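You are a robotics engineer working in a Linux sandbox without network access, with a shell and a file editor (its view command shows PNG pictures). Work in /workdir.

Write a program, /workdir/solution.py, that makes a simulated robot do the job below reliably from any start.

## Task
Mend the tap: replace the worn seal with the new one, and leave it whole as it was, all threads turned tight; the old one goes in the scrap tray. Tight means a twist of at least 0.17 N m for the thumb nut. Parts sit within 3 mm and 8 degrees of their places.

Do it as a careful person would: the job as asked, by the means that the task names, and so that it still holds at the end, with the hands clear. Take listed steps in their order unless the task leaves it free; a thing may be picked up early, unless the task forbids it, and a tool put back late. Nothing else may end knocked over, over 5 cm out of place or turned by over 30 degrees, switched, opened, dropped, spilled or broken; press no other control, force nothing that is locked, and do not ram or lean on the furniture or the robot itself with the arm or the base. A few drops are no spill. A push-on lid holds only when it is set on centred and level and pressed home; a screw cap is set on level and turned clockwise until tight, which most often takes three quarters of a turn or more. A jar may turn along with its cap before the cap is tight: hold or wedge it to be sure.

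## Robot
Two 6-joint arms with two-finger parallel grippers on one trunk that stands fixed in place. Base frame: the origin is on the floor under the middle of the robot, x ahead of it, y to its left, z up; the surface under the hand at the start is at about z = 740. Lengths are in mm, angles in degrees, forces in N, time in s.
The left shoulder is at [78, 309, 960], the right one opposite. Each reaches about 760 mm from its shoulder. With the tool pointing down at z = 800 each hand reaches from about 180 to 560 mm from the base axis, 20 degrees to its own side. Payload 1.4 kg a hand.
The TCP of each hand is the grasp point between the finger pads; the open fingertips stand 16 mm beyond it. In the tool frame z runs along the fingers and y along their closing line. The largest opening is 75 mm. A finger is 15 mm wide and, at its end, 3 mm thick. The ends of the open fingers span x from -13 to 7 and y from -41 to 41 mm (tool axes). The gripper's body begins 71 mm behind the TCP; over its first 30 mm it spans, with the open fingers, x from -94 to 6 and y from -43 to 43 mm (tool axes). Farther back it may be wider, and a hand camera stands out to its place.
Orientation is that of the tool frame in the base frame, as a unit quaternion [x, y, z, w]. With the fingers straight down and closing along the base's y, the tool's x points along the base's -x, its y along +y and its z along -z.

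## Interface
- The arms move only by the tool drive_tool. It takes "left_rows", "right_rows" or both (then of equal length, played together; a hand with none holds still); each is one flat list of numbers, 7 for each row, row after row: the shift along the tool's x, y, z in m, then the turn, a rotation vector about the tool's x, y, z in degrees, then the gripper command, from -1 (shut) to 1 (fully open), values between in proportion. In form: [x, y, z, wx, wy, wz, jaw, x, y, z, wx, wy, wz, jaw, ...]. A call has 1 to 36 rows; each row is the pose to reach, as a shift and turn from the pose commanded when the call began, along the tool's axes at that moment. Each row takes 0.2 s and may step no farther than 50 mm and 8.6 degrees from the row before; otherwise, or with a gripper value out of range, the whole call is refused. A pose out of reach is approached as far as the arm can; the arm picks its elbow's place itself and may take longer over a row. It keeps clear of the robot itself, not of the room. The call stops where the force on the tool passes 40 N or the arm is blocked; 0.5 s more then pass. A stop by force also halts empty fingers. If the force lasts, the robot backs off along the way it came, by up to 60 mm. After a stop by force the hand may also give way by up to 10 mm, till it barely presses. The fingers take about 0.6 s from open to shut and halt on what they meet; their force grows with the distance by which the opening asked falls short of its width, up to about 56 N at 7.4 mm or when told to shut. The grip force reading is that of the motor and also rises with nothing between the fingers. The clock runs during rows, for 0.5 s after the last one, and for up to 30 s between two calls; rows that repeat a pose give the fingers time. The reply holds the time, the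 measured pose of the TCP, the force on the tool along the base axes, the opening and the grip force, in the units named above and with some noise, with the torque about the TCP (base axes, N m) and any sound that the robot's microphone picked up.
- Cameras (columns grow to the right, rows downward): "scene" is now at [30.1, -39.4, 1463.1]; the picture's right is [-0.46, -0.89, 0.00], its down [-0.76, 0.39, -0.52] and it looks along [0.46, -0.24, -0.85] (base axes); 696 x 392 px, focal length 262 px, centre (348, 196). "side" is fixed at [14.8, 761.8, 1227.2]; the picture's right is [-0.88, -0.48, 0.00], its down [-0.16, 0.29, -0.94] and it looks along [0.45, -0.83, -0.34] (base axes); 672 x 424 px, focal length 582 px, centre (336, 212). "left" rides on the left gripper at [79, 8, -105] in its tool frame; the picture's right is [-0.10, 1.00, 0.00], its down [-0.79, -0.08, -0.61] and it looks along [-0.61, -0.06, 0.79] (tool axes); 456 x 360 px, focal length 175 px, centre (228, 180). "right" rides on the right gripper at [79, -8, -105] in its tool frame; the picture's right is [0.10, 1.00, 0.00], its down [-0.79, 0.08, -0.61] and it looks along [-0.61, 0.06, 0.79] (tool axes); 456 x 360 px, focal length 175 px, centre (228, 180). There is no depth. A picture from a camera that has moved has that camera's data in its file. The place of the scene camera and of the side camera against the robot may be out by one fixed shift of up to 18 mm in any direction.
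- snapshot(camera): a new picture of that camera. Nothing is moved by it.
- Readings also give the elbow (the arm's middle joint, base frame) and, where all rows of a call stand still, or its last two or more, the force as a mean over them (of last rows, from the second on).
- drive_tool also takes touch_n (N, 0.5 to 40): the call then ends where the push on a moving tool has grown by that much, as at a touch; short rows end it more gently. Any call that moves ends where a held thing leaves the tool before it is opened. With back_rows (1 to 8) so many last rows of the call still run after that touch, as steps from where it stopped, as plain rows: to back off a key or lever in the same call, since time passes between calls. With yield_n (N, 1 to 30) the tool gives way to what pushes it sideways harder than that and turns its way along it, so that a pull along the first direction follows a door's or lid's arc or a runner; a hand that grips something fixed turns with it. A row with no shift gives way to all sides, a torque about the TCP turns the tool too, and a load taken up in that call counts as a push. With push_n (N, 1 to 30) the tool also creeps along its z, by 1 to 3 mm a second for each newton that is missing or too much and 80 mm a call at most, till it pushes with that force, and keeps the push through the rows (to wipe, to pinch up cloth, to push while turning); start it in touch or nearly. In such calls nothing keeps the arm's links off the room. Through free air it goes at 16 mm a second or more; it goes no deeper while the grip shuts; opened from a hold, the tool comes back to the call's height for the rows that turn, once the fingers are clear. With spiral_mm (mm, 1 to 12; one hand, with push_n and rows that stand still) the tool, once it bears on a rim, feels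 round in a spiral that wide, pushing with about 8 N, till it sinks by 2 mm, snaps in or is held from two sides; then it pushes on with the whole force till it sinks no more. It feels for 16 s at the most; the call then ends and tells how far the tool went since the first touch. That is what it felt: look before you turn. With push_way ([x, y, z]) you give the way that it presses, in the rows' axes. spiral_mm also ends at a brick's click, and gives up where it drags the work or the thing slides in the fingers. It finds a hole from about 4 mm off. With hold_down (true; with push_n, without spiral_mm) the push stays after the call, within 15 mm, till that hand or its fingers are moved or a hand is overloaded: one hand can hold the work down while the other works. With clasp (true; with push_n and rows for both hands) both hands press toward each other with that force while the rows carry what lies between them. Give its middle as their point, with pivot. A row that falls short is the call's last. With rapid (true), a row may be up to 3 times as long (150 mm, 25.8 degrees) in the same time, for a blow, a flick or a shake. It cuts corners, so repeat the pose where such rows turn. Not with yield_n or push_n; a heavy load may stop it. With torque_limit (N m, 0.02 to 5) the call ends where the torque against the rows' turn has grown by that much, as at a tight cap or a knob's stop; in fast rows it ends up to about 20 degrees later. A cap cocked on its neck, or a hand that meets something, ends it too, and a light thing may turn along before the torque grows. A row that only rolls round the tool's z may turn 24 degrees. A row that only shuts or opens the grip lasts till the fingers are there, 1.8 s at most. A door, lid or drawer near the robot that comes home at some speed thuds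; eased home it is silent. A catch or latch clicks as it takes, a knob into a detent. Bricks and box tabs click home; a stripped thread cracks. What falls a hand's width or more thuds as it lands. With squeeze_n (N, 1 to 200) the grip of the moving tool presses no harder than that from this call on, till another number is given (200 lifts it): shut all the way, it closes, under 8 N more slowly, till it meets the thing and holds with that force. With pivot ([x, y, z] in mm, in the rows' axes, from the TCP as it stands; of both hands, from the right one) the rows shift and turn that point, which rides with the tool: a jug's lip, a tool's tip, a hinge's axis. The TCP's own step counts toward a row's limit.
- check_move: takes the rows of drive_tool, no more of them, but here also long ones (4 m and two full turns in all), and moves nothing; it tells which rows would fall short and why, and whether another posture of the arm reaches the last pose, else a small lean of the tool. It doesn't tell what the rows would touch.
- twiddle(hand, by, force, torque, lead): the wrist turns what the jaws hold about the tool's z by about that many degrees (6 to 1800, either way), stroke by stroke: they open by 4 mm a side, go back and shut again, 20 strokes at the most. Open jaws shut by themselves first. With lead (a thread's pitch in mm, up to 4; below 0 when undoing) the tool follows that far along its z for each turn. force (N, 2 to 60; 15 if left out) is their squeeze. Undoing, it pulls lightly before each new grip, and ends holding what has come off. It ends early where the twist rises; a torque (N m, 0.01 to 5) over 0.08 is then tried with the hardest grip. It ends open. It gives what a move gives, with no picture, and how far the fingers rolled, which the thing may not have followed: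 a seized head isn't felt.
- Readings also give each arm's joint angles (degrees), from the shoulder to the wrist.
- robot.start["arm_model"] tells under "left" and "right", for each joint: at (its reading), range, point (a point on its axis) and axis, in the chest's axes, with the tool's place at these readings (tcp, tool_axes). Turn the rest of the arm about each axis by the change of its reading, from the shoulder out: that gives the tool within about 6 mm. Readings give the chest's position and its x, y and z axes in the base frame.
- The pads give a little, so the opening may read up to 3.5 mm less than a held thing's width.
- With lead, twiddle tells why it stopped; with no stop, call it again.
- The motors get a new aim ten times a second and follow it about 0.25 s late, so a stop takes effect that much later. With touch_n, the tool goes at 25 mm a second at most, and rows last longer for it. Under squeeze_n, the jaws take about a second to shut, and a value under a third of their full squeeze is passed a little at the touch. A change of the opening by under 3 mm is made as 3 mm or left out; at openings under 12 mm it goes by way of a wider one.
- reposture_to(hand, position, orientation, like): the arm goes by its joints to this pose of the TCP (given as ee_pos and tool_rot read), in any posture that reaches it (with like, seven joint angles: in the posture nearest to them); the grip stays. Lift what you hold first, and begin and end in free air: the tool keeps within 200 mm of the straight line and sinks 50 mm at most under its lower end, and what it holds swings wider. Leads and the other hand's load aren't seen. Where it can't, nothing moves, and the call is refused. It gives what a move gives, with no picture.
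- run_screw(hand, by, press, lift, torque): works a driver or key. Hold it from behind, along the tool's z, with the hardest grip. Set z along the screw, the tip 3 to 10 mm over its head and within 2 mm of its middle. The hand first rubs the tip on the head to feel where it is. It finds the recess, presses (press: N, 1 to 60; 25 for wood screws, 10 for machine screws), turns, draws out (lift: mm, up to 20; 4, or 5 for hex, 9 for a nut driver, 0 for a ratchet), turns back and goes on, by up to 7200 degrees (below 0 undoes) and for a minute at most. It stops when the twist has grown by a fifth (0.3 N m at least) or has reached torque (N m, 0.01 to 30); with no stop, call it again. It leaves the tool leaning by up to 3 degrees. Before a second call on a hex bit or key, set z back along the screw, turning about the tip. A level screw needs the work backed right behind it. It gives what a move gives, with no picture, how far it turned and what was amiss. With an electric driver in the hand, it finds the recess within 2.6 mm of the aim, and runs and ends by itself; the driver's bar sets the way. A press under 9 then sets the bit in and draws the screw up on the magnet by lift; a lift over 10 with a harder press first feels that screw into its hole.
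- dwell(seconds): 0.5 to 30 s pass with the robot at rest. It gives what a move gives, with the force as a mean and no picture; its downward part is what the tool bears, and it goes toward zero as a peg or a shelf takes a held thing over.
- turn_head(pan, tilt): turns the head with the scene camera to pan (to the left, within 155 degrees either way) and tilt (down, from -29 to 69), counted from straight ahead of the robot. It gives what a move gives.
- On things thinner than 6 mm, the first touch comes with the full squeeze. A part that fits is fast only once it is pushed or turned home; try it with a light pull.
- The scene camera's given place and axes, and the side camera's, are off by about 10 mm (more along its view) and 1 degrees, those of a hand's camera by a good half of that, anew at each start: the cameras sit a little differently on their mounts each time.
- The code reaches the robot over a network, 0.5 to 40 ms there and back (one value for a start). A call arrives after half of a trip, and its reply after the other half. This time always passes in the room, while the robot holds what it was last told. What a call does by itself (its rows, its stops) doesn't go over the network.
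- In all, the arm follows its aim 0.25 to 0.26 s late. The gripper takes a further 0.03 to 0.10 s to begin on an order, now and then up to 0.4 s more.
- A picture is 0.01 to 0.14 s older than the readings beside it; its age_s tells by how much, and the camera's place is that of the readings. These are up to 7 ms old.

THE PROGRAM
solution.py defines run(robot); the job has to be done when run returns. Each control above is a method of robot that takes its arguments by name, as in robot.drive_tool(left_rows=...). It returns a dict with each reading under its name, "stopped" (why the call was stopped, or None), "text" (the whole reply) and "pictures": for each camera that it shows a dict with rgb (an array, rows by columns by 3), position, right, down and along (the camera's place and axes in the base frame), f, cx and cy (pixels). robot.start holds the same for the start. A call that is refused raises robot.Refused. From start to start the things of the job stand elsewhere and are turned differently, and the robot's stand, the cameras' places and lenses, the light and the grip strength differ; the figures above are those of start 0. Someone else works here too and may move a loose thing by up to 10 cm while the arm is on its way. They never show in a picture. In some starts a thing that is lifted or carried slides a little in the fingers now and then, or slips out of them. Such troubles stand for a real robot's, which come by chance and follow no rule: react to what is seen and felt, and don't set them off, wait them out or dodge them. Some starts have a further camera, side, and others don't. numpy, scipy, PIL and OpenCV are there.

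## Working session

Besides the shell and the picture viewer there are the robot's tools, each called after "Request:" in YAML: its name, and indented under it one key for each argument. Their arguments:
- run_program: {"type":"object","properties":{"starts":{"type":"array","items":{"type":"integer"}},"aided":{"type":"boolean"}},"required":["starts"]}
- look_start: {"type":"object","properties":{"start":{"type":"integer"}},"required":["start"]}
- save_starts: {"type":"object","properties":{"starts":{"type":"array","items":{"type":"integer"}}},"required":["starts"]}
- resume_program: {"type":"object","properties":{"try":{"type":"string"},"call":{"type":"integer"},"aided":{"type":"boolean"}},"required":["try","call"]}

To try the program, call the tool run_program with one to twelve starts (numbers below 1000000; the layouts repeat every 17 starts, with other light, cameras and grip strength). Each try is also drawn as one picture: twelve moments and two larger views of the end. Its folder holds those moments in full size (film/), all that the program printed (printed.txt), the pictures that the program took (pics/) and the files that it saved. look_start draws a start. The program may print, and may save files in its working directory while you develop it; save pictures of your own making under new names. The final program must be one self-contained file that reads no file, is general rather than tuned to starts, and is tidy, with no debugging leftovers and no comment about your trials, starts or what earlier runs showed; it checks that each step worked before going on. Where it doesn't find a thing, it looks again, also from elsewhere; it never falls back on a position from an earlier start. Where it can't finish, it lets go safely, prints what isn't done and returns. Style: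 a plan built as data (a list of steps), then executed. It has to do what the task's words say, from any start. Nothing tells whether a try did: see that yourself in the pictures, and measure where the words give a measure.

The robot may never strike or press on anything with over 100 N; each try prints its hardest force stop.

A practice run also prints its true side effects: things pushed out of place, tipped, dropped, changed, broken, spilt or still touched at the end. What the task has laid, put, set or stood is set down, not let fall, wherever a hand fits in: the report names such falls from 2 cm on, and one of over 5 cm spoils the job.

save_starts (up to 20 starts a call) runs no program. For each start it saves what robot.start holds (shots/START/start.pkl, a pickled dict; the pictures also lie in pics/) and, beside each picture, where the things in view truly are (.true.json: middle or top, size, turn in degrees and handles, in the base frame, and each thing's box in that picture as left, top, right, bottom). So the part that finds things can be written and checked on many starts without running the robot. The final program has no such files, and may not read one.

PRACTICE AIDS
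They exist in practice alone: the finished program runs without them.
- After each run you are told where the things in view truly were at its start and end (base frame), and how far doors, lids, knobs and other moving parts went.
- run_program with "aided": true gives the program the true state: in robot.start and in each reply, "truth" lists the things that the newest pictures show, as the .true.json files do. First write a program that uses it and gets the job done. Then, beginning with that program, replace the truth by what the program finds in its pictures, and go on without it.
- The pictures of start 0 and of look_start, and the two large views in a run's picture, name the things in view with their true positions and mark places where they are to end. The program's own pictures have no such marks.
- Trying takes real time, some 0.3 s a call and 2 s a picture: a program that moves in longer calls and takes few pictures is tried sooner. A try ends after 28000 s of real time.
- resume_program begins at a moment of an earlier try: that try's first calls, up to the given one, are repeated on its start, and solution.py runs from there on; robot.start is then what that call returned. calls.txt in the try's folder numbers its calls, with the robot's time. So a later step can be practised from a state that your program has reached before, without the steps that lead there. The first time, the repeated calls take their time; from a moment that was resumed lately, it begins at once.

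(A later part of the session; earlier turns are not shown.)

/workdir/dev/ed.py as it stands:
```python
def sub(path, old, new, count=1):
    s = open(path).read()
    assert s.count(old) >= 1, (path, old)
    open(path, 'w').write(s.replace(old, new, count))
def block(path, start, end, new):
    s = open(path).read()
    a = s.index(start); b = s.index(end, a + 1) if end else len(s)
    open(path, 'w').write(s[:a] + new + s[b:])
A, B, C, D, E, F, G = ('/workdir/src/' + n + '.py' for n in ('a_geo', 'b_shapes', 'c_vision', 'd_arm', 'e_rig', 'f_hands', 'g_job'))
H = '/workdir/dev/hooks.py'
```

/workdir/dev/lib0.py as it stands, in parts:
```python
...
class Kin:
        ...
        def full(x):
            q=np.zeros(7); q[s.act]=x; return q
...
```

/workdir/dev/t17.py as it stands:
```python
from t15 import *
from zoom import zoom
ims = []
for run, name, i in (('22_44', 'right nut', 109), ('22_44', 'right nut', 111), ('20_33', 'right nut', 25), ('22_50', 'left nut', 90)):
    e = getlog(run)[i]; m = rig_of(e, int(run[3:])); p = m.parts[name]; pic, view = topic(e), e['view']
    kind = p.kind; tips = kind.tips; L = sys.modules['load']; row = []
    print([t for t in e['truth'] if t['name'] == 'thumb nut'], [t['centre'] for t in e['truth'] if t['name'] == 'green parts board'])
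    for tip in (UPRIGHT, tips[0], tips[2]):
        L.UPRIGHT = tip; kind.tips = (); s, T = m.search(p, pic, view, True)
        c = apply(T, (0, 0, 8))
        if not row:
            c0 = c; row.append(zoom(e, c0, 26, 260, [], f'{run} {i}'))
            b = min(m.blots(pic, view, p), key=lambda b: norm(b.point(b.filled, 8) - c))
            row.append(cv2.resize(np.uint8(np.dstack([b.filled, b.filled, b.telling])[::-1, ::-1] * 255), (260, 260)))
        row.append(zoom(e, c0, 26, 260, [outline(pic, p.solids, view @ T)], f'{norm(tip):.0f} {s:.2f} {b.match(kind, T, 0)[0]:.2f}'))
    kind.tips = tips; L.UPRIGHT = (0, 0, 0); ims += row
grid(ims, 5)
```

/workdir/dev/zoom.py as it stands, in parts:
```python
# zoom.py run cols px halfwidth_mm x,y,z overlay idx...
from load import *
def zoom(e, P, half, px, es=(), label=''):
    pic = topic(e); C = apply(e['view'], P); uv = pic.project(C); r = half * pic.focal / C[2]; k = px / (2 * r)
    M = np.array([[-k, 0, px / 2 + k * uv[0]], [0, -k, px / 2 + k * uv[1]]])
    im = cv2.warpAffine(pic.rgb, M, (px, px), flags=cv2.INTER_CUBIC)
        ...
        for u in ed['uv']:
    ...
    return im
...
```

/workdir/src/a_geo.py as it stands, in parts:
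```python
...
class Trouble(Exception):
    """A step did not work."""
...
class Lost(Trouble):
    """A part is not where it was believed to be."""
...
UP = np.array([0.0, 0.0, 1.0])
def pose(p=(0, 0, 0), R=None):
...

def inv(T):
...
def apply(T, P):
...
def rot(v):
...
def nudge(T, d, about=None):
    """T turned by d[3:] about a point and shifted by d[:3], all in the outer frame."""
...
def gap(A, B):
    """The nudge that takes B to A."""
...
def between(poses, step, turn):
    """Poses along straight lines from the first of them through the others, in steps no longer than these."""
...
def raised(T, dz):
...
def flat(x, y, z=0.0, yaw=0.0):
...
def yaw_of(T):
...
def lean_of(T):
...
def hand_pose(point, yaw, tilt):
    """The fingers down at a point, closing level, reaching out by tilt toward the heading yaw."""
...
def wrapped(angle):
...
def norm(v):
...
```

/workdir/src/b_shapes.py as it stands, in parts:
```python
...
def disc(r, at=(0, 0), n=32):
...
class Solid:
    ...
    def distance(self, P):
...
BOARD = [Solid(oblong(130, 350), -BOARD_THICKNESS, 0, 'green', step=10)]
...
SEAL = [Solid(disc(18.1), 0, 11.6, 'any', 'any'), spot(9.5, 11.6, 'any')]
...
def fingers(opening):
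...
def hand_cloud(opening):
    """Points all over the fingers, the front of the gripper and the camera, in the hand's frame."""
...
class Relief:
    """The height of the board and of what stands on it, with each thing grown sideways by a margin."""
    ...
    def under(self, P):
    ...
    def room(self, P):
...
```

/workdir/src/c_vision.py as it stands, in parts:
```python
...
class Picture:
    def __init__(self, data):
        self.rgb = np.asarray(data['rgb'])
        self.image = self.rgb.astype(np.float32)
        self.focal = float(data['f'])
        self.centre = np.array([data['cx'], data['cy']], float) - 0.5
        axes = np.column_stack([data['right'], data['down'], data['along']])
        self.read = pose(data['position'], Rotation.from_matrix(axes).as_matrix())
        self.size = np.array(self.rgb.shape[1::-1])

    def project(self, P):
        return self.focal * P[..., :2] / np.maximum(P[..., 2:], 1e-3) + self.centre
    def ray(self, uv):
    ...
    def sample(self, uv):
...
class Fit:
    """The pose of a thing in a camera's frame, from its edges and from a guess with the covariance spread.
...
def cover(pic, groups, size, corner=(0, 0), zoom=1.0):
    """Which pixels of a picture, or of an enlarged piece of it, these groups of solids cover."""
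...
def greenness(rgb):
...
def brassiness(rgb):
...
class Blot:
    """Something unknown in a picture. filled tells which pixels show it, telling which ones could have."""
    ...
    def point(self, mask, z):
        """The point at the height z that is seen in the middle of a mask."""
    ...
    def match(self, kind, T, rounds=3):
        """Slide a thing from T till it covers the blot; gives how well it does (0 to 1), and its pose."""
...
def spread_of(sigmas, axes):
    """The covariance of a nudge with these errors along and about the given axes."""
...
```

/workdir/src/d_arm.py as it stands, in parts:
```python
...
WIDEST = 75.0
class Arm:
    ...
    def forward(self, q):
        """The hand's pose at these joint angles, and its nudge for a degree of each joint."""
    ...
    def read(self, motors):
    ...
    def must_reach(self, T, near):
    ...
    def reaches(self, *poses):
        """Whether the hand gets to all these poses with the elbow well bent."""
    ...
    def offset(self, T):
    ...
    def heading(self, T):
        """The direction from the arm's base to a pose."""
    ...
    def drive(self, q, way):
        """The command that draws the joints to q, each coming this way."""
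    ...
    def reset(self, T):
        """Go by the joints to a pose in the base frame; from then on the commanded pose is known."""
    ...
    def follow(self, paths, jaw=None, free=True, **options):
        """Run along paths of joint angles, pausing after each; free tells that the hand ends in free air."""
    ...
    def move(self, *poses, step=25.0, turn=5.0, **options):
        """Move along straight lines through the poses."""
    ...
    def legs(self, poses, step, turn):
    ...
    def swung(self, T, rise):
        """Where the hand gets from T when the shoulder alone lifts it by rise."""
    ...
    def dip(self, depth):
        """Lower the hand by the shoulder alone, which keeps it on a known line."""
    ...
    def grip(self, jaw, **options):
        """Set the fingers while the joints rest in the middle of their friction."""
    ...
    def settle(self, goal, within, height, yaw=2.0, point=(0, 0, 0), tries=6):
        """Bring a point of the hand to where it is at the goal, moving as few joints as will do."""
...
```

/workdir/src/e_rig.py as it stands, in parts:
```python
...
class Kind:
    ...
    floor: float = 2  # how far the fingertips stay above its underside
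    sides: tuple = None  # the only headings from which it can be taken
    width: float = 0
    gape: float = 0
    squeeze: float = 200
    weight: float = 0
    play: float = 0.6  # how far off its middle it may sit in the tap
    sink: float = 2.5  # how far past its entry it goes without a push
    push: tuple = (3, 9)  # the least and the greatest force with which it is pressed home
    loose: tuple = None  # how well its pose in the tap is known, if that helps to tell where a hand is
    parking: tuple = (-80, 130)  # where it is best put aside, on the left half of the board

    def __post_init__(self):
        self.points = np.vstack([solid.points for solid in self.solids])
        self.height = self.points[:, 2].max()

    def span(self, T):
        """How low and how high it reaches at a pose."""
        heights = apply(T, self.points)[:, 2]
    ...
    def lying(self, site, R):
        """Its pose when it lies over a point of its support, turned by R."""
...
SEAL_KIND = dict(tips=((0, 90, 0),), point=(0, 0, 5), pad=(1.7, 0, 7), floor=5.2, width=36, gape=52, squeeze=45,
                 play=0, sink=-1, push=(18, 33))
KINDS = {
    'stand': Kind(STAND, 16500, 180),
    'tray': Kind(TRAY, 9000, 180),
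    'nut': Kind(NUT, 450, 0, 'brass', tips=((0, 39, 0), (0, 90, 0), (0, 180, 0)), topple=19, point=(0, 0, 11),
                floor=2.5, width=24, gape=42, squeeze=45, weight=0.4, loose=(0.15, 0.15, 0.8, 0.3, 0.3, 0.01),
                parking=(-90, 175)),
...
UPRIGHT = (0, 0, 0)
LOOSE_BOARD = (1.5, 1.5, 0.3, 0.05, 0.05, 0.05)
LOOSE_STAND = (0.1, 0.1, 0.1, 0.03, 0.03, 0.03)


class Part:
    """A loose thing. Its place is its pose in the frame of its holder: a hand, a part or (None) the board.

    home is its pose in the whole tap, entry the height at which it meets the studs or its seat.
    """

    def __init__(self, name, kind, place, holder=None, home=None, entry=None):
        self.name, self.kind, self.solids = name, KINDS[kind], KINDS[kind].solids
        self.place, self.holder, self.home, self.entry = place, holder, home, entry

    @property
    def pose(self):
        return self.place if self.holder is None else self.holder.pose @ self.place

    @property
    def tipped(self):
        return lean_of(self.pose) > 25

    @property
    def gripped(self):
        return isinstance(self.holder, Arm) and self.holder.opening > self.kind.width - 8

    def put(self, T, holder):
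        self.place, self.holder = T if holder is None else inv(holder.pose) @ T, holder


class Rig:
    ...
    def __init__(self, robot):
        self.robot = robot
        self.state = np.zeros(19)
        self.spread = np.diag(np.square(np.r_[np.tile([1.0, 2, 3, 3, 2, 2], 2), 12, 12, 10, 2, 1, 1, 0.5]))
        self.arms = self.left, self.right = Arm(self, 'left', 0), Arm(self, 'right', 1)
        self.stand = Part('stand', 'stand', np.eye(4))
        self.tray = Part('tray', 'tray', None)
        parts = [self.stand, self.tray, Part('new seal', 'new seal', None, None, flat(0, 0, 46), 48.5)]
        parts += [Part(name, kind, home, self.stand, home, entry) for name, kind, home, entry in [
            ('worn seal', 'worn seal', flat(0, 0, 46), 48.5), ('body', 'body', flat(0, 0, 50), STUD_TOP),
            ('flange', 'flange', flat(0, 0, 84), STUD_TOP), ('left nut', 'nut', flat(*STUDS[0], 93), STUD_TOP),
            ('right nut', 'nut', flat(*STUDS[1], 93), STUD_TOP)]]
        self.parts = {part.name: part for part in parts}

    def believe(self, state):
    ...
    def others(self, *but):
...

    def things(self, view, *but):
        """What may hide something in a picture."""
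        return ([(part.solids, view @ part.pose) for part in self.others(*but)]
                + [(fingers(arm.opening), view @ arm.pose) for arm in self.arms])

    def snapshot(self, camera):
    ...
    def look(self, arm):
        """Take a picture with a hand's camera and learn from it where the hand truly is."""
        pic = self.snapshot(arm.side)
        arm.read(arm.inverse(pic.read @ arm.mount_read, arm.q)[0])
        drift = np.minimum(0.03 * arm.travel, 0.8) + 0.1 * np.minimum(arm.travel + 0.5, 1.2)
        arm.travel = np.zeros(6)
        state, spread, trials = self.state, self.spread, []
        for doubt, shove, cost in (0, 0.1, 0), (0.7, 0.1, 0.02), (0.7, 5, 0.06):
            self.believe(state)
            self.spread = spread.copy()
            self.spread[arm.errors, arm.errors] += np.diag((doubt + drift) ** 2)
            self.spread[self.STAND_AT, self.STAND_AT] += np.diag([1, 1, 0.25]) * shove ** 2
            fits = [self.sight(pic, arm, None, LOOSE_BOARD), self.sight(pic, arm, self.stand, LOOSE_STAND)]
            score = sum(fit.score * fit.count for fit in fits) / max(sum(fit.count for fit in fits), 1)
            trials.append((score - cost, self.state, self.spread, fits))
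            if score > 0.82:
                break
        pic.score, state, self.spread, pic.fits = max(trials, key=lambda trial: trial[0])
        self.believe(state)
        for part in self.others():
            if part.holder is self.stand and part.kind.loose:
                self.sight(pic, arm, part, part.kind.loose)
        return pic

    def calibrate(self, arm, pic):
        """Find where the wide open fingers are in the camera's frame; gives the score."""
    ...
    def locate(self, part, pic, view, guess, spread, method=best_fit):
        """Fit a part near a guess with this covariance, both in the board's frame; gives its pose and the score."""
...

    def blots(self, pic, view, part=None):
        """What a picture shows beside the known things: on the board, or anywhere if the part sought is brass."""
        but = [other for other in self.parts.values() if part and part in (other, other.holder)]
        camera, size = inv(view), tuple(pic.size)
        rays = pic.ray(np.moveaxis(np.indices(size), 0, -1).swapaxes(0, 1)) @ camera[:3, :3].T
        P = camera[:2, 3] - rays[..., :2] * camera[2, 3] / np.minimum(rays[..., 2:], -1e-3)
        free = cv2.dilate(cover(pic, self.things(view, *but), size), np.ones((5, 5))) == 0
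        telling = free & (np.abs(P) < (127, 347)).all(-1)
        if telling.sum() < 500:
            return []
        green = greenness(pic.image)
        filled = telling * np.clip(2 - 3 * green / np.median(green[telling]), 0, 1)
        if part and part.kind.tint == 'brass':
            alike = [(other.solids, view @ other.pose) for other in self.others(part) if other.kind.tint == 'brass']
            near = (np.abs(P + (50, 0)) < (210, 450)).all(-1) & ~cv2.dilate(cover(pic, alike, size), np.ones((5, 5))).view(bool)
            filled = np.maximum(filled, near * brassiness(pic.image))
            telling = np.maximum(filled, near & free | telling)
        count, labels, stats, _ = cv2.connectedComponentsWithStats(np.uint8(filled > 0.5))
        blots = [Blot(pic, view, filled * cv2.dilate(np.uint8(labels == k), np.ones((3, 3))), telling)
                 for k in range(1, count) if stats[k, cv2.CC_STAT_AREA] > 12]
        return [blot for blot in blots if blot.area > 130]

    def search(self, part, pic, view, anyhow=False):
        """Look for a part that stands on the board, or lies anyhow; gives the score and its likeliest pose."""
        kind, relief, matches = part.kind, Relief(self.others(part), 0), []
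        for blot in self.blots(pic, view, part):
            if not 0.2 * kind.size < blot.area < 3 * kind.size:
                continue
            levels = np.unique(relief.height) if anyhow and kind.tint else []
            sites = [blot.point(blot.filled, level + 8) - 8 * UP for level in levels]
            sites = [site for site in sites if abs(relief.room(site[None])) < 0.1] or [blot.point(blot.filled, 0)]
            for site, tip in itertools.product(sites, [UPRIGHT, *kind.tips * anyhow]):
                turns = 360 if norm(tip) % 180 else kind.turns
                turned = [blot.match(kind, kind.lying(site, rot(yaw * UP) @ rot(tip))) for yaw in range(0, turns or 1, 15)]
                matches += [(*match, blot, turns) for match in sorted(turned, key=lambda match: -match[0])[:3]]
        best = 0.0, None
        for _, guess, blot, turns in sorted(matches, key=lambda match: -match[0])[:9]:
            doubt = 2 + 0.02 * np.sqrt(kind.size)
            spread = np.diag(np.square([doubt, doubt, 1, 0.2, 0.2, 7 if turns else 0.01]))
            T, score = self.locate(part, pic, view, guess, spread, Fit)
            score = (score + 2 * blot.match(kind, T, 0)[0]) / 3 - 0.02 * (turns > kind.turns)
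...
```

```bash
cd /workdir/dev; cat > t19.py <<'EOF'
from load import *
for f in sorted(glob.glob('/workdir/runs/02[0-2]_*/log.pkl')):
    log = pickle.load(open(f, 'rb')); out = []
    for i, e in enumerate(log):
        if e['tag'] in ('mount new seal',) and 'new seal' in e['parts']:
            t = [t for t in e['truth'] or [] if t['name'] == 'new seal']
            if t and 800 < t[0]['centre'][2] < 808: out.append(f"n{e['n']}:{t[0]['centre'][2] - 758:.0f}/{e['parts']['new seal'][2, 3]:.1f}")
    print(f.split('/')[3], ' '.join(out[:9]))
EOF
python3 t19.py; for k in 35 38 41 44 45 46 50; do echo == $k; awk '/=====.*mount new seal/{p=1} /=====.*mount body/{p=0} p' /workdir/runs/022_start$k/printed.txt | grep -E "load -" | cut -c1-140 | awk '{printf "%s | ", $0; print ""}' | sed -E 's/.*miss//' ; done
```

```text
020_start17 
020_start18 n287:48/48.9 n288:48/48.5 n290:48/49.7 n319:48/49.0 n320:48/48.5 n322:48/49.7 n351:48/49.2 n352:48/48.7 n354:48/50.2
020_start20 
020_start24 n261:48/47.8 n262:48/48.5 n264:48/48.4 n274:48/48.0 n275:48/48.4 n277:48/48.6 n289:49/48.8 n290:49/48.6 n304:48/47.8
020_start25 
020_start26 n327:48/47.4 n328:48/48.5 n330:49/47.8 n359:48/47.3 n360:48/48.5 n391:49/47.5 n392:49/48.5 n423:49/47.6 n424:49/48.5
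020_start28 n244:48/48.0 n245:48/48.5 n247:48/48.3 n276:48/48.5 n277:48/48.5 n279:48/48.3 n298:48/46.7 n299:48/48.5 n301:48/47.9
020_start33 
021_start24 n260:48/47.6 n278:46/46.1
022_start34 n288:48/47.8 n338:48/48.4 n392:48/47.9 n441:48/48.3 n487:48/47.9
022_start35 n329:48/48.1 n346:46/45.9
022_start36 n318:49/48.5 n375:49/48.6 n423:48/47.4 n473:48/47.7 n520:48/47.3
022_start37 n276:49/49.1 n326:48/48.0 n372:48/47.7 n389:46/46.0
022_start38 n290:49/51.2 n309:47/46.5
022_start41 n274:49/48.3 n291:46/46.2
022_start42 n323:49/49.1 n376:49/49.4 n424:48/48.1 n470:47/47.0 n518:48/47.3
022_start43 n434:49/48.5 n453:46/46.0
022_start44 n316:48/48.0 n335:46/45.7
022_start45 n277:48/47.5 n296:46/46.0
022_start46 n283:48/49.0 n299:46/46.0
022_start50 n324:48/47.5 n342:46/46.2
== 35
 [-0.7  0.9  2.9  0.2  0.4  0.4] F [ 6.2 -2.1  5. ] load -3.0 | 
 [-1.4  1.1  2.1 -0.   0.   0.4] F [ 2.8 -1.1  5.8] load -6.0 | 
 [-1.5  1.2 -0.7  0.1  0.2  0.3] F [-8.3  4.2 12.7] load -9.0 | 
 [-1.6  1.6 -1.2  0.3  0.4  0.3] F [-7.2  3.4 16.4] load -12.0 | 
 [-2.   1.8 -2.3  0.5  1.   0.3] F [-5.4  2.7 19.2] load -15.0 | 
 [-2.7  2.1 -2.9  0.3  0.3  0.3] F [ 4.2 -1.9 19.9] load -18.0 | 
 [-3.9  2.7 -3.8  0.4  0.7  0.2] F [-4.2  0.8 18.4] load -21.0 | 
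 [-4.3  2.9 -4.6  0.5  0.8  0.3] F [-3.4  0.3 22. ] load -24.0 | 
 [-6.6  3.7 -7.   0.9  1.5  0.3] F [-2.2  0.6 25. ] load -27.0 | 
 [ -8.    4.4 -11.5   1.2   2.    0.2] F [ 1.6 -0.5 27.9] load -30.0 | 
 [ -8.6   4.2 -12.5   1.2   2.1   0.1] F [ 2.3 -0.5 31.2] load -33.0 | 
== 38
 [-0.4  0.9  3.9 -0.2 -0.   0.3] F [-1.2  0.3  7.5] load -3.0 | 
 [-0.8  0.7  3.5 -0.   0.   0.3] F [0.7 0.3 9.5] load -6.0 | 
 [-0.4  0.6  2.2  0.  -0.1  0.2] F [-3.2  1.6 12.6] load -9.0 | 
 [-0.6  0.8  1.9  0.1 -0.   0.2] F [ 0.   1.  15.4] load -12.0 | 
 [-0.5  1.   1.4  0.3  0.4  0.2] F [-5.3  3.8 16.5] load -15.0 | 
 [-1.   1.1  1.1  0.3  0.3  0.2] F [-0.1  0.8 21.1] load -18.0 | 
 [-2.9  2.  -0.5  0.5  0.6  0.1] F [ 0.3  1.  21.9] load -21.0 | 
 [-4.1  2.8 -2.8  0.8  1.   0.1] F [-2.1  1.5 24.8] load -24.0 | 
 [-4.3  3.1 -2.2  0.7  0.8  0.1] F [ 3.8 -1.3 22.3] load -27.0 | 
 [-3.   2.5 -1.3  0.6  0.6  0. ] F [-3.   1.7 21.7] load -30.0 | 
 [-5.2  3.6 -2.9  0.9  1.   0.1] F [-0.5  1.1 24.8] load -33.0 | 
 [-6.8  4.5 -7.5  1.2  1.6 -0. ] F [-1.5  0.1 26.6] load -36.0 | 
 [ -7.    4.7 -10.    1.4   1.6  -0.1] F [ 2.8 -0.6 27.6] load -39.0 | 
== 41
 [-0.1 -0.4  3.  -0.1  0.2 -0.3] F [-0.7  1.   8.5] load -3.0 | 
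 [-0.5 -0.   2.4 -0.1  0.3 -0.3] F [ 3.4 -1.  11.4] load -6.0 | 
 [-0.9  0.1  0.5 -0.   0.3 -0.3] F [ 1.4 -1.5 13.7] load -9.0 | 
 [-1.3  0.4 -0.8  0.2  0.4 -0.1] F [-3.3  3.7 16.5] load -12.0 | 
 [-1.8  0.8 -1.6  0.4  0.6 -0.1] F [-4.1  3.4 18.9] load -15.0 | 
 [-2.   1.3 -2.2  0.4  0.7 -0.1] F [ 3.7 -2.1 16.9] load -18.0 | 
 [-3.4  1.7 -2.9  0.6  0.9 -0.1] F [ 1.9  0.  18.2] load -21.0 | 
 [-5.3  3.  -5.   0.9  1.2 -0.2] F [ 2.7 -0.4 21.9] load -24.0 | 
 [-6.2  3.4 -6.2  1.   1.4 -0.2] F [ 1.   0.2 26.1] load -27.0 | 
 [-6.4  4.4 -8.7  1.8  2.1 -0.2] F [ 0.7  0.4 26.9] load -30.0 | 
 [ -7.7   4.9 -11.4   1.8   2.2  -0.2] F [ 3.3 -1.5 31.3] load -33.0 | 
== 44
 [-0.6  0.5  3.1  0.1 -0.1 -0.2] F [ 1.6 -0.4  8.8] load -3.0 | 
 [-0.9  0.6  2.3  0.1  0.  -0.1] F [-2.9  0.8  8.5] load -6.0 | 
 [-1.3  0.8  1.1  0.2  0.2  0. ] F [-4.3  1.7 10.3] load -9.0 | 
 [-1.3  0.8  0.4  0.2  0.2  0.1] F [-2.6  0.5 13.5] load -12.0 | 
 [-1.3  0.7 -0.5  0.2  0.3  0.1] F [-1.7  1.  15.2] load -15.0 | 
 [-1.8  1.3 -3.   0.5  0.6  0.2] F [-2.2  1.2 17.8] load -18.0 | 
 [-2.9  2.  -3.6  0.6  0.8  0.2] F [ 4.5 -2.9 14.5] load -21.0 | 
 [-3.2  2.2 -4.1  0.6  0.7  0.2] F [ 6.2 -2.7 17.8] load -24.0 | 
 [-3.7  2.4 -4.8  0.6  0.9  0.3] F [-5.7  1.4 16. ] load -27.0 | 
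 [-4.1  2.6 -6.   0.8  1.1  0.2] F [-3.8  0.9 19.7] load -30.0 | 
 [-5.4  3.1 -7.7  0.9  1.4  0.2] F [-2.4  0.4 21.7] load -33.0 | 
 [-5.9  3.3 -8.7  1.   1.5  0.2] F [ 5.1 -4.3 24.5] load -36.0 | 
 [ -6.6   3.2 -11.4   1.    1.8   0.1] F [ 2.6 -3.4 25.8] load -39.0 | 
== 45
 [-0.1  0.2  2.5  0.1 -0.1 -0.1] F [-3.2  1.9  8. ] load -3.0 | 
 [-0.5  0.   1.4  0.1 -0.  -0.1] F [-1.7  0.1 10. ] load -6.0 | 
 [-0.8  0.4  0.4 -0.1  0.1  0. ] F [ 0.9  0.3 14.1] load -9.0 | 
 [-1.2  0.6 -0.3  0.   0.2  0. ] F [-5.8  3.1 14.1] load -12.0 | 
 [-1.4  0.9 -0.9  0.3  0.6  0. ] F [-5.7  2.7 17.5] load -15.0 | 
 [-2.3  1.4 -1.5 -0.   0.2  0. ] F [ 2.4 -2.7 16.6] load -18.0 | 
 [-3.2  1.7 -2.3  0.6  1.1 -0. ] F [-2.9  1.4 23.3] load -21.0 | 
 [-5.3  3.2 -4.3  0.3  0.7 -0. ] F [ 3.  -2.5 20.7] load -24.0 | 
 [-7.1  4.2 -9.1  1.   1.8 -0. ] F [-3.3  1.5 28.1] load -27.0 | 
 [-6.   3.6 -5.8  0.9  1.5 -0. ] F [-0.1 -0.9 24.5] load -30.0 | 
 [-7.1  4.3 -8.6  0.9  1.6 -0. ] F [ 3.6 -2.7 27.2] load -33.0 | 
 [ -7.9   4.7 -10.4   1.1   1.8  -0. ] F [ 2.8 -3.2 28.9] load -36.0 | 
 [ -8.4   4.9 -11.2   1.1   1.9  -0. ] F [-0.2 -2.  31.9] load -39.0 | 
== 46
 [-0.8  0.5  3.8  0.   0.2 -0.1] F [ 1.4 -2.9 10.3] load -3.0 | 
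 [-1.2  0.9  3.5  0.1  0.3 -0.1] F [-0.9 -0.2 12.9] load -6.0 | 
 [-1.6  1.2  3.2  0.   0.4 -0.1] F [-1.2 -1.1 16.1] load -9.0 | 
 [-1.8  1.3  1.  -0.   0.4 -0.1] F [-1.5 -1.3 20.7] load -12.0 | 
 [-2.2  1.4  0.6  0.   0.5 -0.1] F [-5.1  1.7 24.1] load -15.0 | 
 [-4.9  3.2 -4.1  0.5  1.1 -0.1] F [-3.8  1.7 26.3] load -18.0 | 
 [-3.   1.9 -1.3  0.2  1.2 -0.1] F [-4.1  1.5 21.8] load -21.0 | 
 [-5.9  4.5 -6.5  0.7  1.8 -0. ] F [-1.   1.2 26.3] load -24.0 | 
 [-7.   4.9 -8.2  0.7  2.  -0.1] F [-1.6  1.9 29.2] load -27.0 | 
 [-7.   4.7 -8.6  1.2  2.4 -0.2] F [ 0.   1.4 30.5] load -30.0 | 
== 50
 [ 0.1 -0.6  3.4 -0.2 -0.2 -0.6] F [-1.4 -0.3  9.4] load -3.0 | 
 [-0.3 -0.3  2.6 -0.1 -0.1 -0.4] F [-2.8  1.9 10.4] load -6.0 | 
 [-0.5 -0.3  1.9 -0.2  0.  -0.4] F [-4.5  1.  14.3] load -9.0 | 
 [-0.9 -0.4  1.2 -0.1  0.2 -0.2] F [-3.2  2.3 17.6] load -12.0 | 
 [-0.8 -0.7  0.1 -0.1  0.3  0.1] F [-4.4  1.  21.2] load -15.0 | 
 [-1.5 -0.9 -0.9 -0.   0.6  0.1] F [-4.4  2.  24. ] load -18.0 | 
 [-2.4 -0.4 -1.4  0.1  0.9  0.1] F [ 0.3 -1.7 20.8] load -21.0 | 
 [-4.7  0.9 -3.3  0.3  1.3  0.2] F [ 0.3 -1.6 23.4] load -24.0 | 
 [-5.6  1.2 -5.2  0.4  1.6  0.1] F [-1.  -0.4 25.3] load -27.0 | 
 [-7.1  1.5 -8.6  0.6  2.1  0.1] F [-3.  -1.9 26.5] load -30.0 | 
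 [-7.3  1.4 -9.4  0.6  2.3  0.1] F [-0.1 -1.6 29.4] load -33.0 | 
 [ -7.9   1.4 -12.    0.7   2.4  -0. ] F [ 1.8 -2.7 32.6] load -36.0 | 
```

```bash
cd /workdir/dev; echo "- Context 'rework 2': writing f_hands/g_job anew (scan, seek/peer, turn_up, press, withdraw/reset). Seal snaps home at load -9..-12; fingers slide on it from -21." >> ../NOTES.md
cat > ../src/f_hands.py <<'EOF'
# ---------------------------------------------------------------- finding, taking and putting

BENCH = 752.0  # about the height of the board's top, which is then measured
TRAY_FLOOR = 4.0
TALLEST = 58.0  # no loose part is taller; a hand stays above this till it has seen what lies below
CARRY = 118.0  # the height at which a part clears the studs
SWINGS = np.array([0, 15, -15, 30, -30, 45, -45, 60, -60, 75, -75])


class Hands(Rig):
    """Finding, taking, carrying and setting down."""

    def __init__(self, robot):
        super().__init__(robot)
        self.lost = {}  # the parts that are missing, and where they last were
        self.glances = itertools.cycle((0, 35, -35))

    # ---- finding

    def overview(self):
        """A picture of the head camera past the resting hands, and the board's pose in that camera's frame."""
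        for arm in self.arms:
            self.rest(arm)
        for pan, tilt in (0, 50), (15, 42), (-15, 58):
            self.robot.turn_head(pan=pan, tilt=tilt)
            pic = self.snapshot('scene')
            rows, columns = np.nonzero((greenness(pic.image) > 0.25) & (pic.image[..., 1] > 1.1 * pic.image[..., 2]))
            rays = pic.ray(np.c_[columns, rows]) @ pic.read[:3, :3].T
            P = pic.read[:2, 3] + rays[:, :2] * (BENCH - pic.read[2, 3]) / np.minimum(rays[:, 2:], -0.01)
            P = P[(P[:, 0] > 100) & (norm(P) < 1000)]
            if len(P) > 3000:
                P = P[(np.abs(P - np.median(P, 0)) < (220, 520)).all(1)]
                view = inv(pic.read) @ flat(*np.percentile(P, (1, 99), 0).mean(0), BENCH)
                fit = Fit(pic, BOARD, view, spread_of([20, 30, 12, 1, 1, 3], view))
                if fit.score > 0.5:
                    return pic, fit.T
        raise Trouble('the board is not in sight')

    def find(self, part, pic, view, anyhow=False):
        """Look in a picture for a part that stands on the board, or lies anyhow; gives whether it is there."""
        score, T = self.search(part, pic, view, anyhow)
        if score < 0.62:
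            return False
        part.put(T @ flat(0, 0, 0, 180 * (part.kind.turns == 180 and abs(yaw_of(T)) > 90)), None)
        return True

    def find_tap(self):
        """Find the board and the stand with the head camera; gives its picture and the board's pose in it."""
        pic, view = self.overview()
        if not self.find(self.stand, pic, view):
            raise Trouble('the tap is not in sight')
        board, stand = pic.read @ view, self.stand.pose
        self.believe(np.r_[self.state[:12], board[:3, 3], yaw_of(board), stand[:2, 3], yaw_of(stand)])
        self.spread = np.diag(np.square(FIRST_DOUBTS))
        return pic, view

    def find_fallen(self, part, pic, view):
        """Look whether a part has fallen into the tap or into the tray."""
        places = [] if part.home is None else [(self.stand, part.home, (0.5, 0.5, 3)),
                                               (self.stand, raised(part.home, 7), (0.5, 0.5, 3)),
                                               (self.tray, flat(0, 0, TRAY_FLOOR), (12, 15, 1))]
        before = part.holder, part.place
        for holder, place, doubt in (place for place in places if place[0].place is not None):
            part.holder, part.place = holder, place
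            T, score = self.locate(part, pic, view, part.pose, np.diag(np.square([*doubt, 0.2, 0.2, 0.2])))
            if score > 0.72 and tinted(pic, part, view @ T):
                part.put(flat(*T[:3, 3], yaw_of(T)), holder)
                return True
        part.holder, part.place = before
        return False

    def lose(self, part):
        """Note that a part is missing; till it is found, the hands keep clear of its place in the tap."""
        self.lost.setdefault(part, None if part.place is None else part.pose[:3, 3])
        part.holder, part.place = None, None
        if part.home is not None:
            part.holder, part.place = self.stand, flat(*part.home[:2, 3], part.entry)

    def sites(self, part):
        """Where to look for a missing part: where it last was, where the head sees it, then all over the board."""
        if self.lost[part] is not None:
            yield self.lost[part]
        score, T = self.search(part, *self.overview(), anyhow=True)
        if score > 0.5:
            yield T[:3, 3]
        yield from np.array([(x, y, 0) for x in (-80, 70) for y in (270, 130, 0, -130, -270)], float)

    def peer(self, part, site):
        """Look for a part with a hand held over a site; gives whether it was seen."""
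        T, relief, glance = pose(site), Relief(self.others(), 12, TALLEST), next(self.glances)
        for arm in sorted(self.arms, key=lambda arm: norm(arm.offset(T))):
            jaw = None if self.load_of(arm) else WIDEST
            for swing, tilt in itertools.product((glance, 0), (10, 25, 40)):
                hand = hand_pose(site, arm.heading(T) + swing, tilt)
                hand = raised(hand, 10 - relief.room(apply(hand, self.cloud(arm, jaw))))
                if arm.reaches(hand):
                    self.travel(arm, hand, jaw)
                    pic = self.look(arm)
                    return self.find_fallen(part, pic, self.view(arm)) or self.find(part, pic, self.view(arm), True)
        return False

    def seek(self, part):
        """Look for a missing part till a hand has seen it from near."""
        for site in self.sites(part):
            if self.peer(part, site):
                if norm(part.pose[:2, 3] - site[:2]) < 40 or self.peer(part, part.pose[:3, 3]):
                    del self.lost[part]
                    return
                self.lose(part)
        raise Trouble(f'the {part.name} is nowhere to be seen')

    def scan(self, pic, view):
        """Find again what someone has moved, if a picture shows a thing where none should be."""
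        blots = self.blots(pic, view)
        for part in self.others(self.stand):
            if part.holder is None and any(norm(blot.point(blot.filled, 10) - part.pose[:3, 3]) < 150
                                           and blot.area > 0.5 * part.kind.size for blot in blots):
                score, T = self.search(part, pic, view)
                if score > 0.72 and norm(gap(T, part.pose)[:2]) > 15:
                    part.put(T, None)

    def observe(self, part, arm, doubt):
        """Look at a part that is not in the hand; gives how far it is from where it was believed to be."""
        before, pic = part.pose, self.look(arm)
        if pic.score < 0.45:
            raise Lost(self.stand)
        self.scan(pic, self.view(arm))
        doubt, height = (0.3 + part.kind.play, 1.5) if part.holder is self.stand else (doubt, 0.5)
        turn = doubt if part.kind.turns or part.tipped else 0.01
        T, score = self.locate(part, pic, self.view(arm), part.pose,
                               np.diag(np.square([doubt, doubt, height, 0.2, 0.2, turn])))
        if score >= (0.55 if part.holder is None else 0.4):
            part.put(nudge(part.pose, gap(T, part.pose) * (1, 1, 1, 0, 0, 1)), part.holder)
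        elif part.holder is not self.stand and not self.find(part, pic, self.view(arm), True):
            raise Lost(part)
        return norm(gap(part.pose, before) * (1, 1, 0, 1, 1, bool(part.kind.turns)))

    def inspect(self, part, z=None):
        """See how a part lies in the fingers; z is its height, where it rests on something. Gives the picture."""
        arm = part.holder
        self.check_hold(part)
        pic, fits = self.look(arm), []
        for doubt, cost in (0.3 if z is None else 1.5, 0), (2.5, 0.05), (6.0, 0.1):
            spread = spread_of([doubt, 0.6, doubt, 0.6, 1.5 * doubt + 0.3, 0.6], arm.pose)
            spread[5, 5] += doubt ** 2 if part.kind.turns else 0
            lever = np.eye(6)
            lever[:3, 3:] = np.radians(np.cross(np.eye(3), part.pose[:3, 3] - arm.pose[:3, 3])).T
            spread, guess = lever @ spread @ lever.T, part.pose
            if z is not None:
                gain = spread[2] / (spread[2, 2] + 0.1)
                guess, spread = nudge(guess, gain * (z - guess[2, 3])), spread - np.outer(gain, spread[2])
            T, score = self.locate(part, pic, self.view(arm), guess, spread)
            fits.append((score - cost, T))
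            if score > 0.8:
                break
        score, T = max(fits, key=lambda fit: fit[0])
        if score > 0.55:
            part.put(T, arm)
        return pic

    def check_hold(self, part):
        if not part.gripped:
            raise Lost(part)

    # ---- planning

    def holds(self, part, goals, tilts):
        """The ways to take a part where it is, the easiest first: an arm, and its hand's pose in the part's frame."""
        T, kind, options = part.pose, part.kind, []
        relief, cloud = Relief(self.others(part), 6), hand_cloud(kind.gape)
        for arm in filter(goals.get, goals):
            ahead, far = arm.heading(T) - yaw_of(T), max(norm(arm.offset(T)), norm(arm.offset(goals[arm][0])))
            for yaw, tilt in itertools.product(kind.sides or ahead + SWINGS, tilts):
                effort = abs(tilt - 20) / 10 + abs(wrapped(yaw - ahead)) / 40 + far / 40
                options.append((effort, arm, kind.hold(yaw, tilt)))
        for _, arm, hold in sorted(options, key=lambda option: option[0]):
            if self.workable(arm, T, hold, relief, cloud):
                yield arm, hold

    def workable(self, arm, T, hold, relief, cloud, swing=100):
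        """Whether the open hand has room round a part at T, and reaches it there and high above it."""
        hand = T @ hold
        return (abs(wrapped(yaw_of(hand) - arm.heading(hand))) < swing and relief.room(apply(hand, cloud)) > 0.5
                and arm.reaches(hand, raised(hand, CARRY - T[2, 3])))

    def spots(self, part, near):
        """Free places on the board for a part, the best first."""
        tight, wide = (Relief(self.others(part), margin) for margin in (18, 40))
        options = []
        for x, y in itertools.product(range(-90, 91, 15), range(-315, 316, 15)):
            for yaw in (0, 90, -90) if part.kind.turns else (0,):
                P = apply(flat(x, y, 0, yaw), part.kind.points[::4])
                if (np.abs(P[:, :2]) < (112, 332)).all() and tight.under(P).max() <= 0:
                    crowding = 120 * np.mean(wide.under(P) > 0)
                    options.append((norm(np.subtract((x, y), near)) + crowding + abs(yaw) / 3, (x, y, 0, yaw)))
        return [flat(*spot) for _, spot in sorted(options)]

    def fitting(self, part, arm, hold, goals, relief, swing=100, yaws=None):
        """The first of the goals at which a part in this hold can be put; a round part is turned to suit the hand."""
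        cloud = hand_cloud(part.kind.gape)
        for goal in goals:
            turns = np.array(yaws or arm.heading(goal) + SWINGS) - yaw_of(goal @ hold)
            for turn in [0] if part.kind.turns else turns:
                if self.workable(arm, goal @ flat(0, 0, 0, turn), hold, relief, cloud, swing):
                    return goal @ flat(0, 0, 0, turn)
        return None

    def plan(self, part, goals, tilts=range(10, 41, 5), yaws=None, ignore=None):
        """An arm, a hold and a goal for moving a part, or None; goals holds the poses to choose from for each arm."""
        relief = Relief(self.others(part, ignore), 6)
        holds = list(itertools.islice(self.holds(part, goals, tilts), 40))
        for swing, (arm, hold) in itertools.product((65, 100), holds):
            goal = self.fitting(part, arm, hold, goals[arm], relief, swing, yaws)
            if goal is not None:
                return arm, hold, goal
        return None

    def plan_righting(self, part):
        """An arm, a hold and a goal that turn a fallen part toward its feet as far as a hand can, or None."""
        T, kind, options, tilts = part.pose, part.kind, [], range(-40, 41, 10)
        relief, cloud = Relief(self.others(part), 6), hand_cloud(kind.gape)
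        rests, leaning = norm(np.array([UPRIGHT, *kind.tips])), np.degrees(np.arctan2(T[1, 2], T[0, 2]))
        for arm in self.arms:
            yaws = arm.heading(T) + SWINGS[:7] if lean_of(T) > 170 else (leaning, leaning + 180)
            spots = self.spots(part, apply(inv(self.board), (380, arm.sign * 230, BENCH))[:2])[:24:4]
            for yaw, first in itertools.product(yaws, tilts):
                hold = kind.hold(yaw, first, T)
                if (min(solid.distance(apply(hold, cloud)).min() for solid in part.solids) > 1
                        and self.workable(arm, T, hold, relief, cloud)):
                    for last in tilts:
                        off = np.abs(rests - lean_of(hand_pose(UPRIGHT, 0, last) @ inv(hold)))
                        effort = rests[off.argmin()] + off.min() / 3 + (abs(first - 15) + abs(last - 15)) / 8
                        options += [(effort, arm, hold, last, spot) for spot in spots if off.min() < kind.topple]
        for _, arm, hold, last, spot in sorted(options, key=lambda option: option[0]):
            goal = kind.lying(spot[:3, 3], (hand_pose(UPRIGHT, arm.heading(spot), last) @ inv(hold))[:3, :3])
            if self.workable(arm, goal, hold, relief, cloud):
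                return arm, hold, goal
        return None

    # ---- moving

    def load_of(self, arm):
        return next((part for part in self.parts.values() if part.holder is arm), None)

    def cloud(self, arm, jaw=None):
        """Points all over a hand and what it holds, in the hand's frame."""
        load = self.load_of(arm)
        return np.vstack([hand_cloud(max(arm.opening, jaw or 0))] + ([apply(load.place, load.kind.points)] if load else []))

    def resting(self, arm):
        """Where a hand waits, in the base frame."""
        return hand_pose((290, arm.sign * 380, 970), 0, 10)

    def rest(self, arm):
        if norm(gap(self.board @ arm.pose, self.resting(arm))[:3]) > 50:
            self.cross(arm, inv(self.board) @ self.resting(arm))

    def travel(self, arm, goal, jaw=None):
        """Send the other hand out of the way, and go to a pose."""
        self.rest(self.right if arm is self.left else self.left)
        self.cross(arm, goal, jaw)

    def hover(self, arm, goal, jaw=None):
        """Travel to a pose, or to so far above it that no loose part can be in the way."""
        lowest = apply(goal, self.cloud(arm, jaw))[:, 2].min()
        self.travel(arm, raised(goal, max(0, TALLEST + 10 - lowest)), jaw)

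    def cross(self, arm, goal, jaw=None):
        """Go up, across and down to a pose, high enough to clear all that stands on the board."""
        if arm.stale:
            self.withdraw(arm)
        start, cloud = arm.pose, self.cloud(arm, jaw)
        if norm(gap(goal, start)) < 15:
            return arm.move(goal, step=8, jaw=jaw)
        aside = hand_pose((-90, arm.sign * 150, 0), -20 * arm.sign, 25)
        for margin, vias in itertools.product((12, 6), ([], [aside])):
            relief = Relief(self.others(self.load_of(arm)), margin, TALLEST)
            for z in np.arange(min(start[2, 3], goal[2, 3]), 240, 10):
                way = [raised(T, max(0, z - T[2, 3])) for T in (start, *vias, goal)]
                if all(relief.room(apply(T, cloud)) > 0.7 * margin for T in [way[0], *between(way, 10, 5)]):
                    try:
                        arm.legs([*way, goal], 25, 10)
                    except Trouble:
                        break
                    if z > start[2, 3] + 1:
                        arm.move(way[0], step=15)
                    arm.move(*way[1:], *[goal][:int(z > goal[2, 3] + 1)], jaw=jaw)
                    arm.trusted = arm.trail.copy()
                    return
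        raise Trouble(f'the {arm.side} hand finds no free way')

    def crowded(self, part, T, hold):
        """Whether something stands where a part at T, or the open hand round it, would be."""
        relief = Relief(self.others(part, self.stand, *self.mounted()), 2, -6)
        return relief.room(apply(T, np.vstack([part.kind.points, apply(hold, hand_cloud(part.kind.gape))]))) < 0

    def take(self, part, arm, hold):
        """Take hold of a part and lift it free; gives False, with nothing touched, if things are found moved."""
        def over(clear):
            return raised(part.pose @ hold, part.top + clear - (part.pose @ hold)[2, 3])

        kind = part.kind
        self.hover(arm, over(28), kind.gape)
        if self.observe(part, arm, 6) > 15 or self.crowded(part, part.pose, hold):
            return False
        arm.move(over(14), step=10)
        if self.observe(part, arm, 2) > 8:
            return False
        arm.settle(over(14), 2.5, 3)
        arm.move(raised(part.pose @ hold, 4), step=6, free=False)
        if self.observe(part, arm, 2) > 8:
            return False
        arm.settle(arm.swung(part.pose @ hold, 4), 1.0, 1.5)
        arm.settle(part.pose @ hold, 1.5, 0.9, tries=3)
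        if norm(gap(arm.pose, part.pose @ hold)[:3]) > 4.5:
            raise Trouble(f'the fingers do not get round the {part.name}')
        arm.grip(0, squeeze_n=kind.squeeze)
        if abs(arm.opening - kind.width + 2) > 5:
            raise Trouble(f'the fingers missed the {part.name}')
        mounted, z = part.holder is self.stand, part.pose[2, 3]
        part.put(part.pose, arm)
        part.place[1, 3] -= apply(part.place, kind.point)[1]
        self.inspect(part, z)
        self.lift(part, part.entry + 10 if mounted else z + 20)
        return True

    def lift(self, part, z):
        """Draw a held part straight up to a height, pulling harder while it stays."""
        arm = part.holder
        goal = raised(arm.pose, z - part.pose[2, 3])
        for pull in (0, 2, 4, 7, 10, 14, 18, 22):
            arm.load = part.kind.weight + pull
            arm.move(goal, step=4, free=False)
            self.check_hold(part)
            if part.pose[2, 3] > z - 7:
                arm.load = part.kind.weight
                return arm.move(raised(goal, 4), step=4)
            if pull >= part.kind.pull:
                break
        raise Trouble(f'the {part.name} does not come free')

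    def release(self, part, holder, z):
        """Let go of a part that rests at the height z, and rise off it."""
        arm, T, top = part.holder, part.pose, part.top
        arm.load = 0.0
        arm.grip(part.kind.gape)
        part.put(flat(*T[:2, 3], z, yaw_of(T)), holder)
        arm.move(raised(arm.pose, top + 18 - arm.pose[2, 3]), step=8)

    def set_down(self, part, goal, holder=None):
        """Carry a held part to a pose, lower it till it rests and let go."""
        arm = part.holder
        self.inspect(part)
        self.hover(arm, raised(goal, 20) @ inv(part.place))
        self.scan(self.inspect(part), self.view(arm))
        if holder is None and self.crowded(part, goal, inv(part.place)):
            raise Trouble(f'the place for the {part.name} is taken')
        arm.move(raised(goal, 20) @ inv(part.place), step=12)
        self.inspect(part)
        arm.move(raised(goal, 5) @ inv(part.place), step=5, free=False)
        arm.load = 0.0
        arm.move(raised(goal, -2.5) @ inv(part.place), step=2.5, free=False)
        self.check_hold(part)
        self.release(part, holder, goal[2, 3])
        if lean_of(goal) < 5:
            self.observe(part, arm, 4)
        else:
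            self.lose(part)
            self.seek(part)

    def withdraw(self, arm):
        """Raise a hand clear of the work, with the part that it holds if that is free."""
        part, arm.trail = self.load_of(arm), arm.trusted.copy()
        if part is not None:
            try:
                self.check_hold(part)
                self.lift(part, max(CARRY, part.pose[2, 3]))
            except Trouble:
                if part.gripped:
                    self.release(part, self.stand, part.pose[2, 3])
                else:
                    self.lose(part)
        if self.load_of(arm) is None:
            arm.load = 0.0
            if arm.jaw == 0 and arm.opening > 5:
                arm.grip(min(arm.opening + 12, WIDEST))
            if arm.pose[2, 3] < 160:
                arm.move(raised(arm.pose, 170 - arm.pose[2, 3]), step=10)
        if arm.stale:
            arm.reset(arm.forward(arm.drive(arm.q, 0))[0])

EOF
python3 - <<'EOF'
from ed import *
sub(E, "    push: tuple = (3, 9)  # the least and the greatest force with which it is pressed home\n",
       "    push: tuple = (3, 9)  # the least and the greatest force with which it is pressed home\n    pull: float = 10  # the greatest force with which it is drawn out\n")
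sub(E, "play=0, sink=-1, push=(18, 33))", "play=0, sink=-1, push=(18, 30), pull=22)")
sub(E, "LOOSE_STAND = (0.1, 0.1, 0.1, 0.03, 0.03, 0.03)\n", "LOOSE_STAND = (0.1, 0.1, 0.1, 0.03, 0.03, 0.03)\nFIRST_DOUBTS = np.r_[np.tile([1.0, 2, 3, 3, 2, 2], 2), 12, 12, 10, 2, 2, 1.5, 1]\n")
sub(E, "np.diag(np.square(np.r_[np.tile([1.0, 2, 3, 3, 2, 2], 2), 12, 12, 10, 2, 1, 1, 0.5]))", "np.diag(np.square(FIRST_DOUBTS))")
sub(E, "    @property\n    def gripped(self):", "    @property\n    def top(self):\n        return self.kind.span(self.pose)[1]\n\n    @property\n    def gripped(self):")
sub(E, "    def things(self, view, *but):", "    def mounted(self):\n        return [part for part in self.others() if part.holder is self.stand]\n\n    def things(self, view, *but):")
sub(E, "trials.append((score - cost, self.state, self.spread, fits))", "trials.append((score - cost, self.state, self.spread))")
sub(E, "pic.score, state, self.spread, pic.fits = max", "pic.score, state, self.spread = max")
sub(E, "        for part in self.others():\n            if part.holder is self.stand and part.kind.loose:", "        for part in self.mounted():\n            if part.kind.loose:")
sub(C, "        self.size = np.array(self.rgb.shape[1::-1])\n", "        self.size = np.array(self.rgb.shape[1::-1])\n        self.score = 0.0  # how well the board and the stand have been made out in it\n")
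block(E, "    def blots(self, pic, view, part=None):", None, '''    def blots(self, pic, view, part=None):
        """What a picture shows beside the known things: on the board, or anywhere if the part sought is brass."""
        def beside(groups):
            return cv2.dilate(cover(pic, groups, tuple(pic.size)), np.ones((5, 5))) == 0

        but = [other for other in self.parts.values() if part and part in (other, other.holder)]
        camera, things = inv(view), self.things(view, *but)
        rays = pic.ray(np.moveaxis(np.indices(pic.size), 0, -1).swapaxes(0, 1)) @ camera[:3, :3].T
        P = camera[:2, 3] - rays[..., :2] * camera[2, 3] / np.minimum(rays[..., 2:], -1e-3)
        telling = beside(things) & (np.abs(P) < (127, 347)).all(-1)
        if telling.sum() < 500:
            return []
        green = greenness(pic.image)
        filled = telling * np.clip(2 - 3 * green / np.median(green[telling]), 0, 1)
        if part and part.kind.tint == 'brass':
            alike = [(other.solids, view @ other.pose) for other in self.others(part) if other.kind.tint == 'brass']
            telling = beside(alike + things[-2:]) & (np.abs(P + (50, 0)) < (210, 450)).all(-1)
            filled = np.maximum(filled, telling * brassiness(pic.image))
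        count, labels, stats, _ = cv2.connectedComponentsWithStats(np.uint8(filled > 0.5))
        blots = [Blot(pic, view, filled * cv2.dilate(np.uint8(labels == k), np.ones((3, 3))), telling)
                 for k in range(1, count) if stats[k, cv2.CC_STAT_AREA] > 12]
        return [blot for blot in blots if blot.area > 130]

    def search(self, part, pic, view, anyhow=False):
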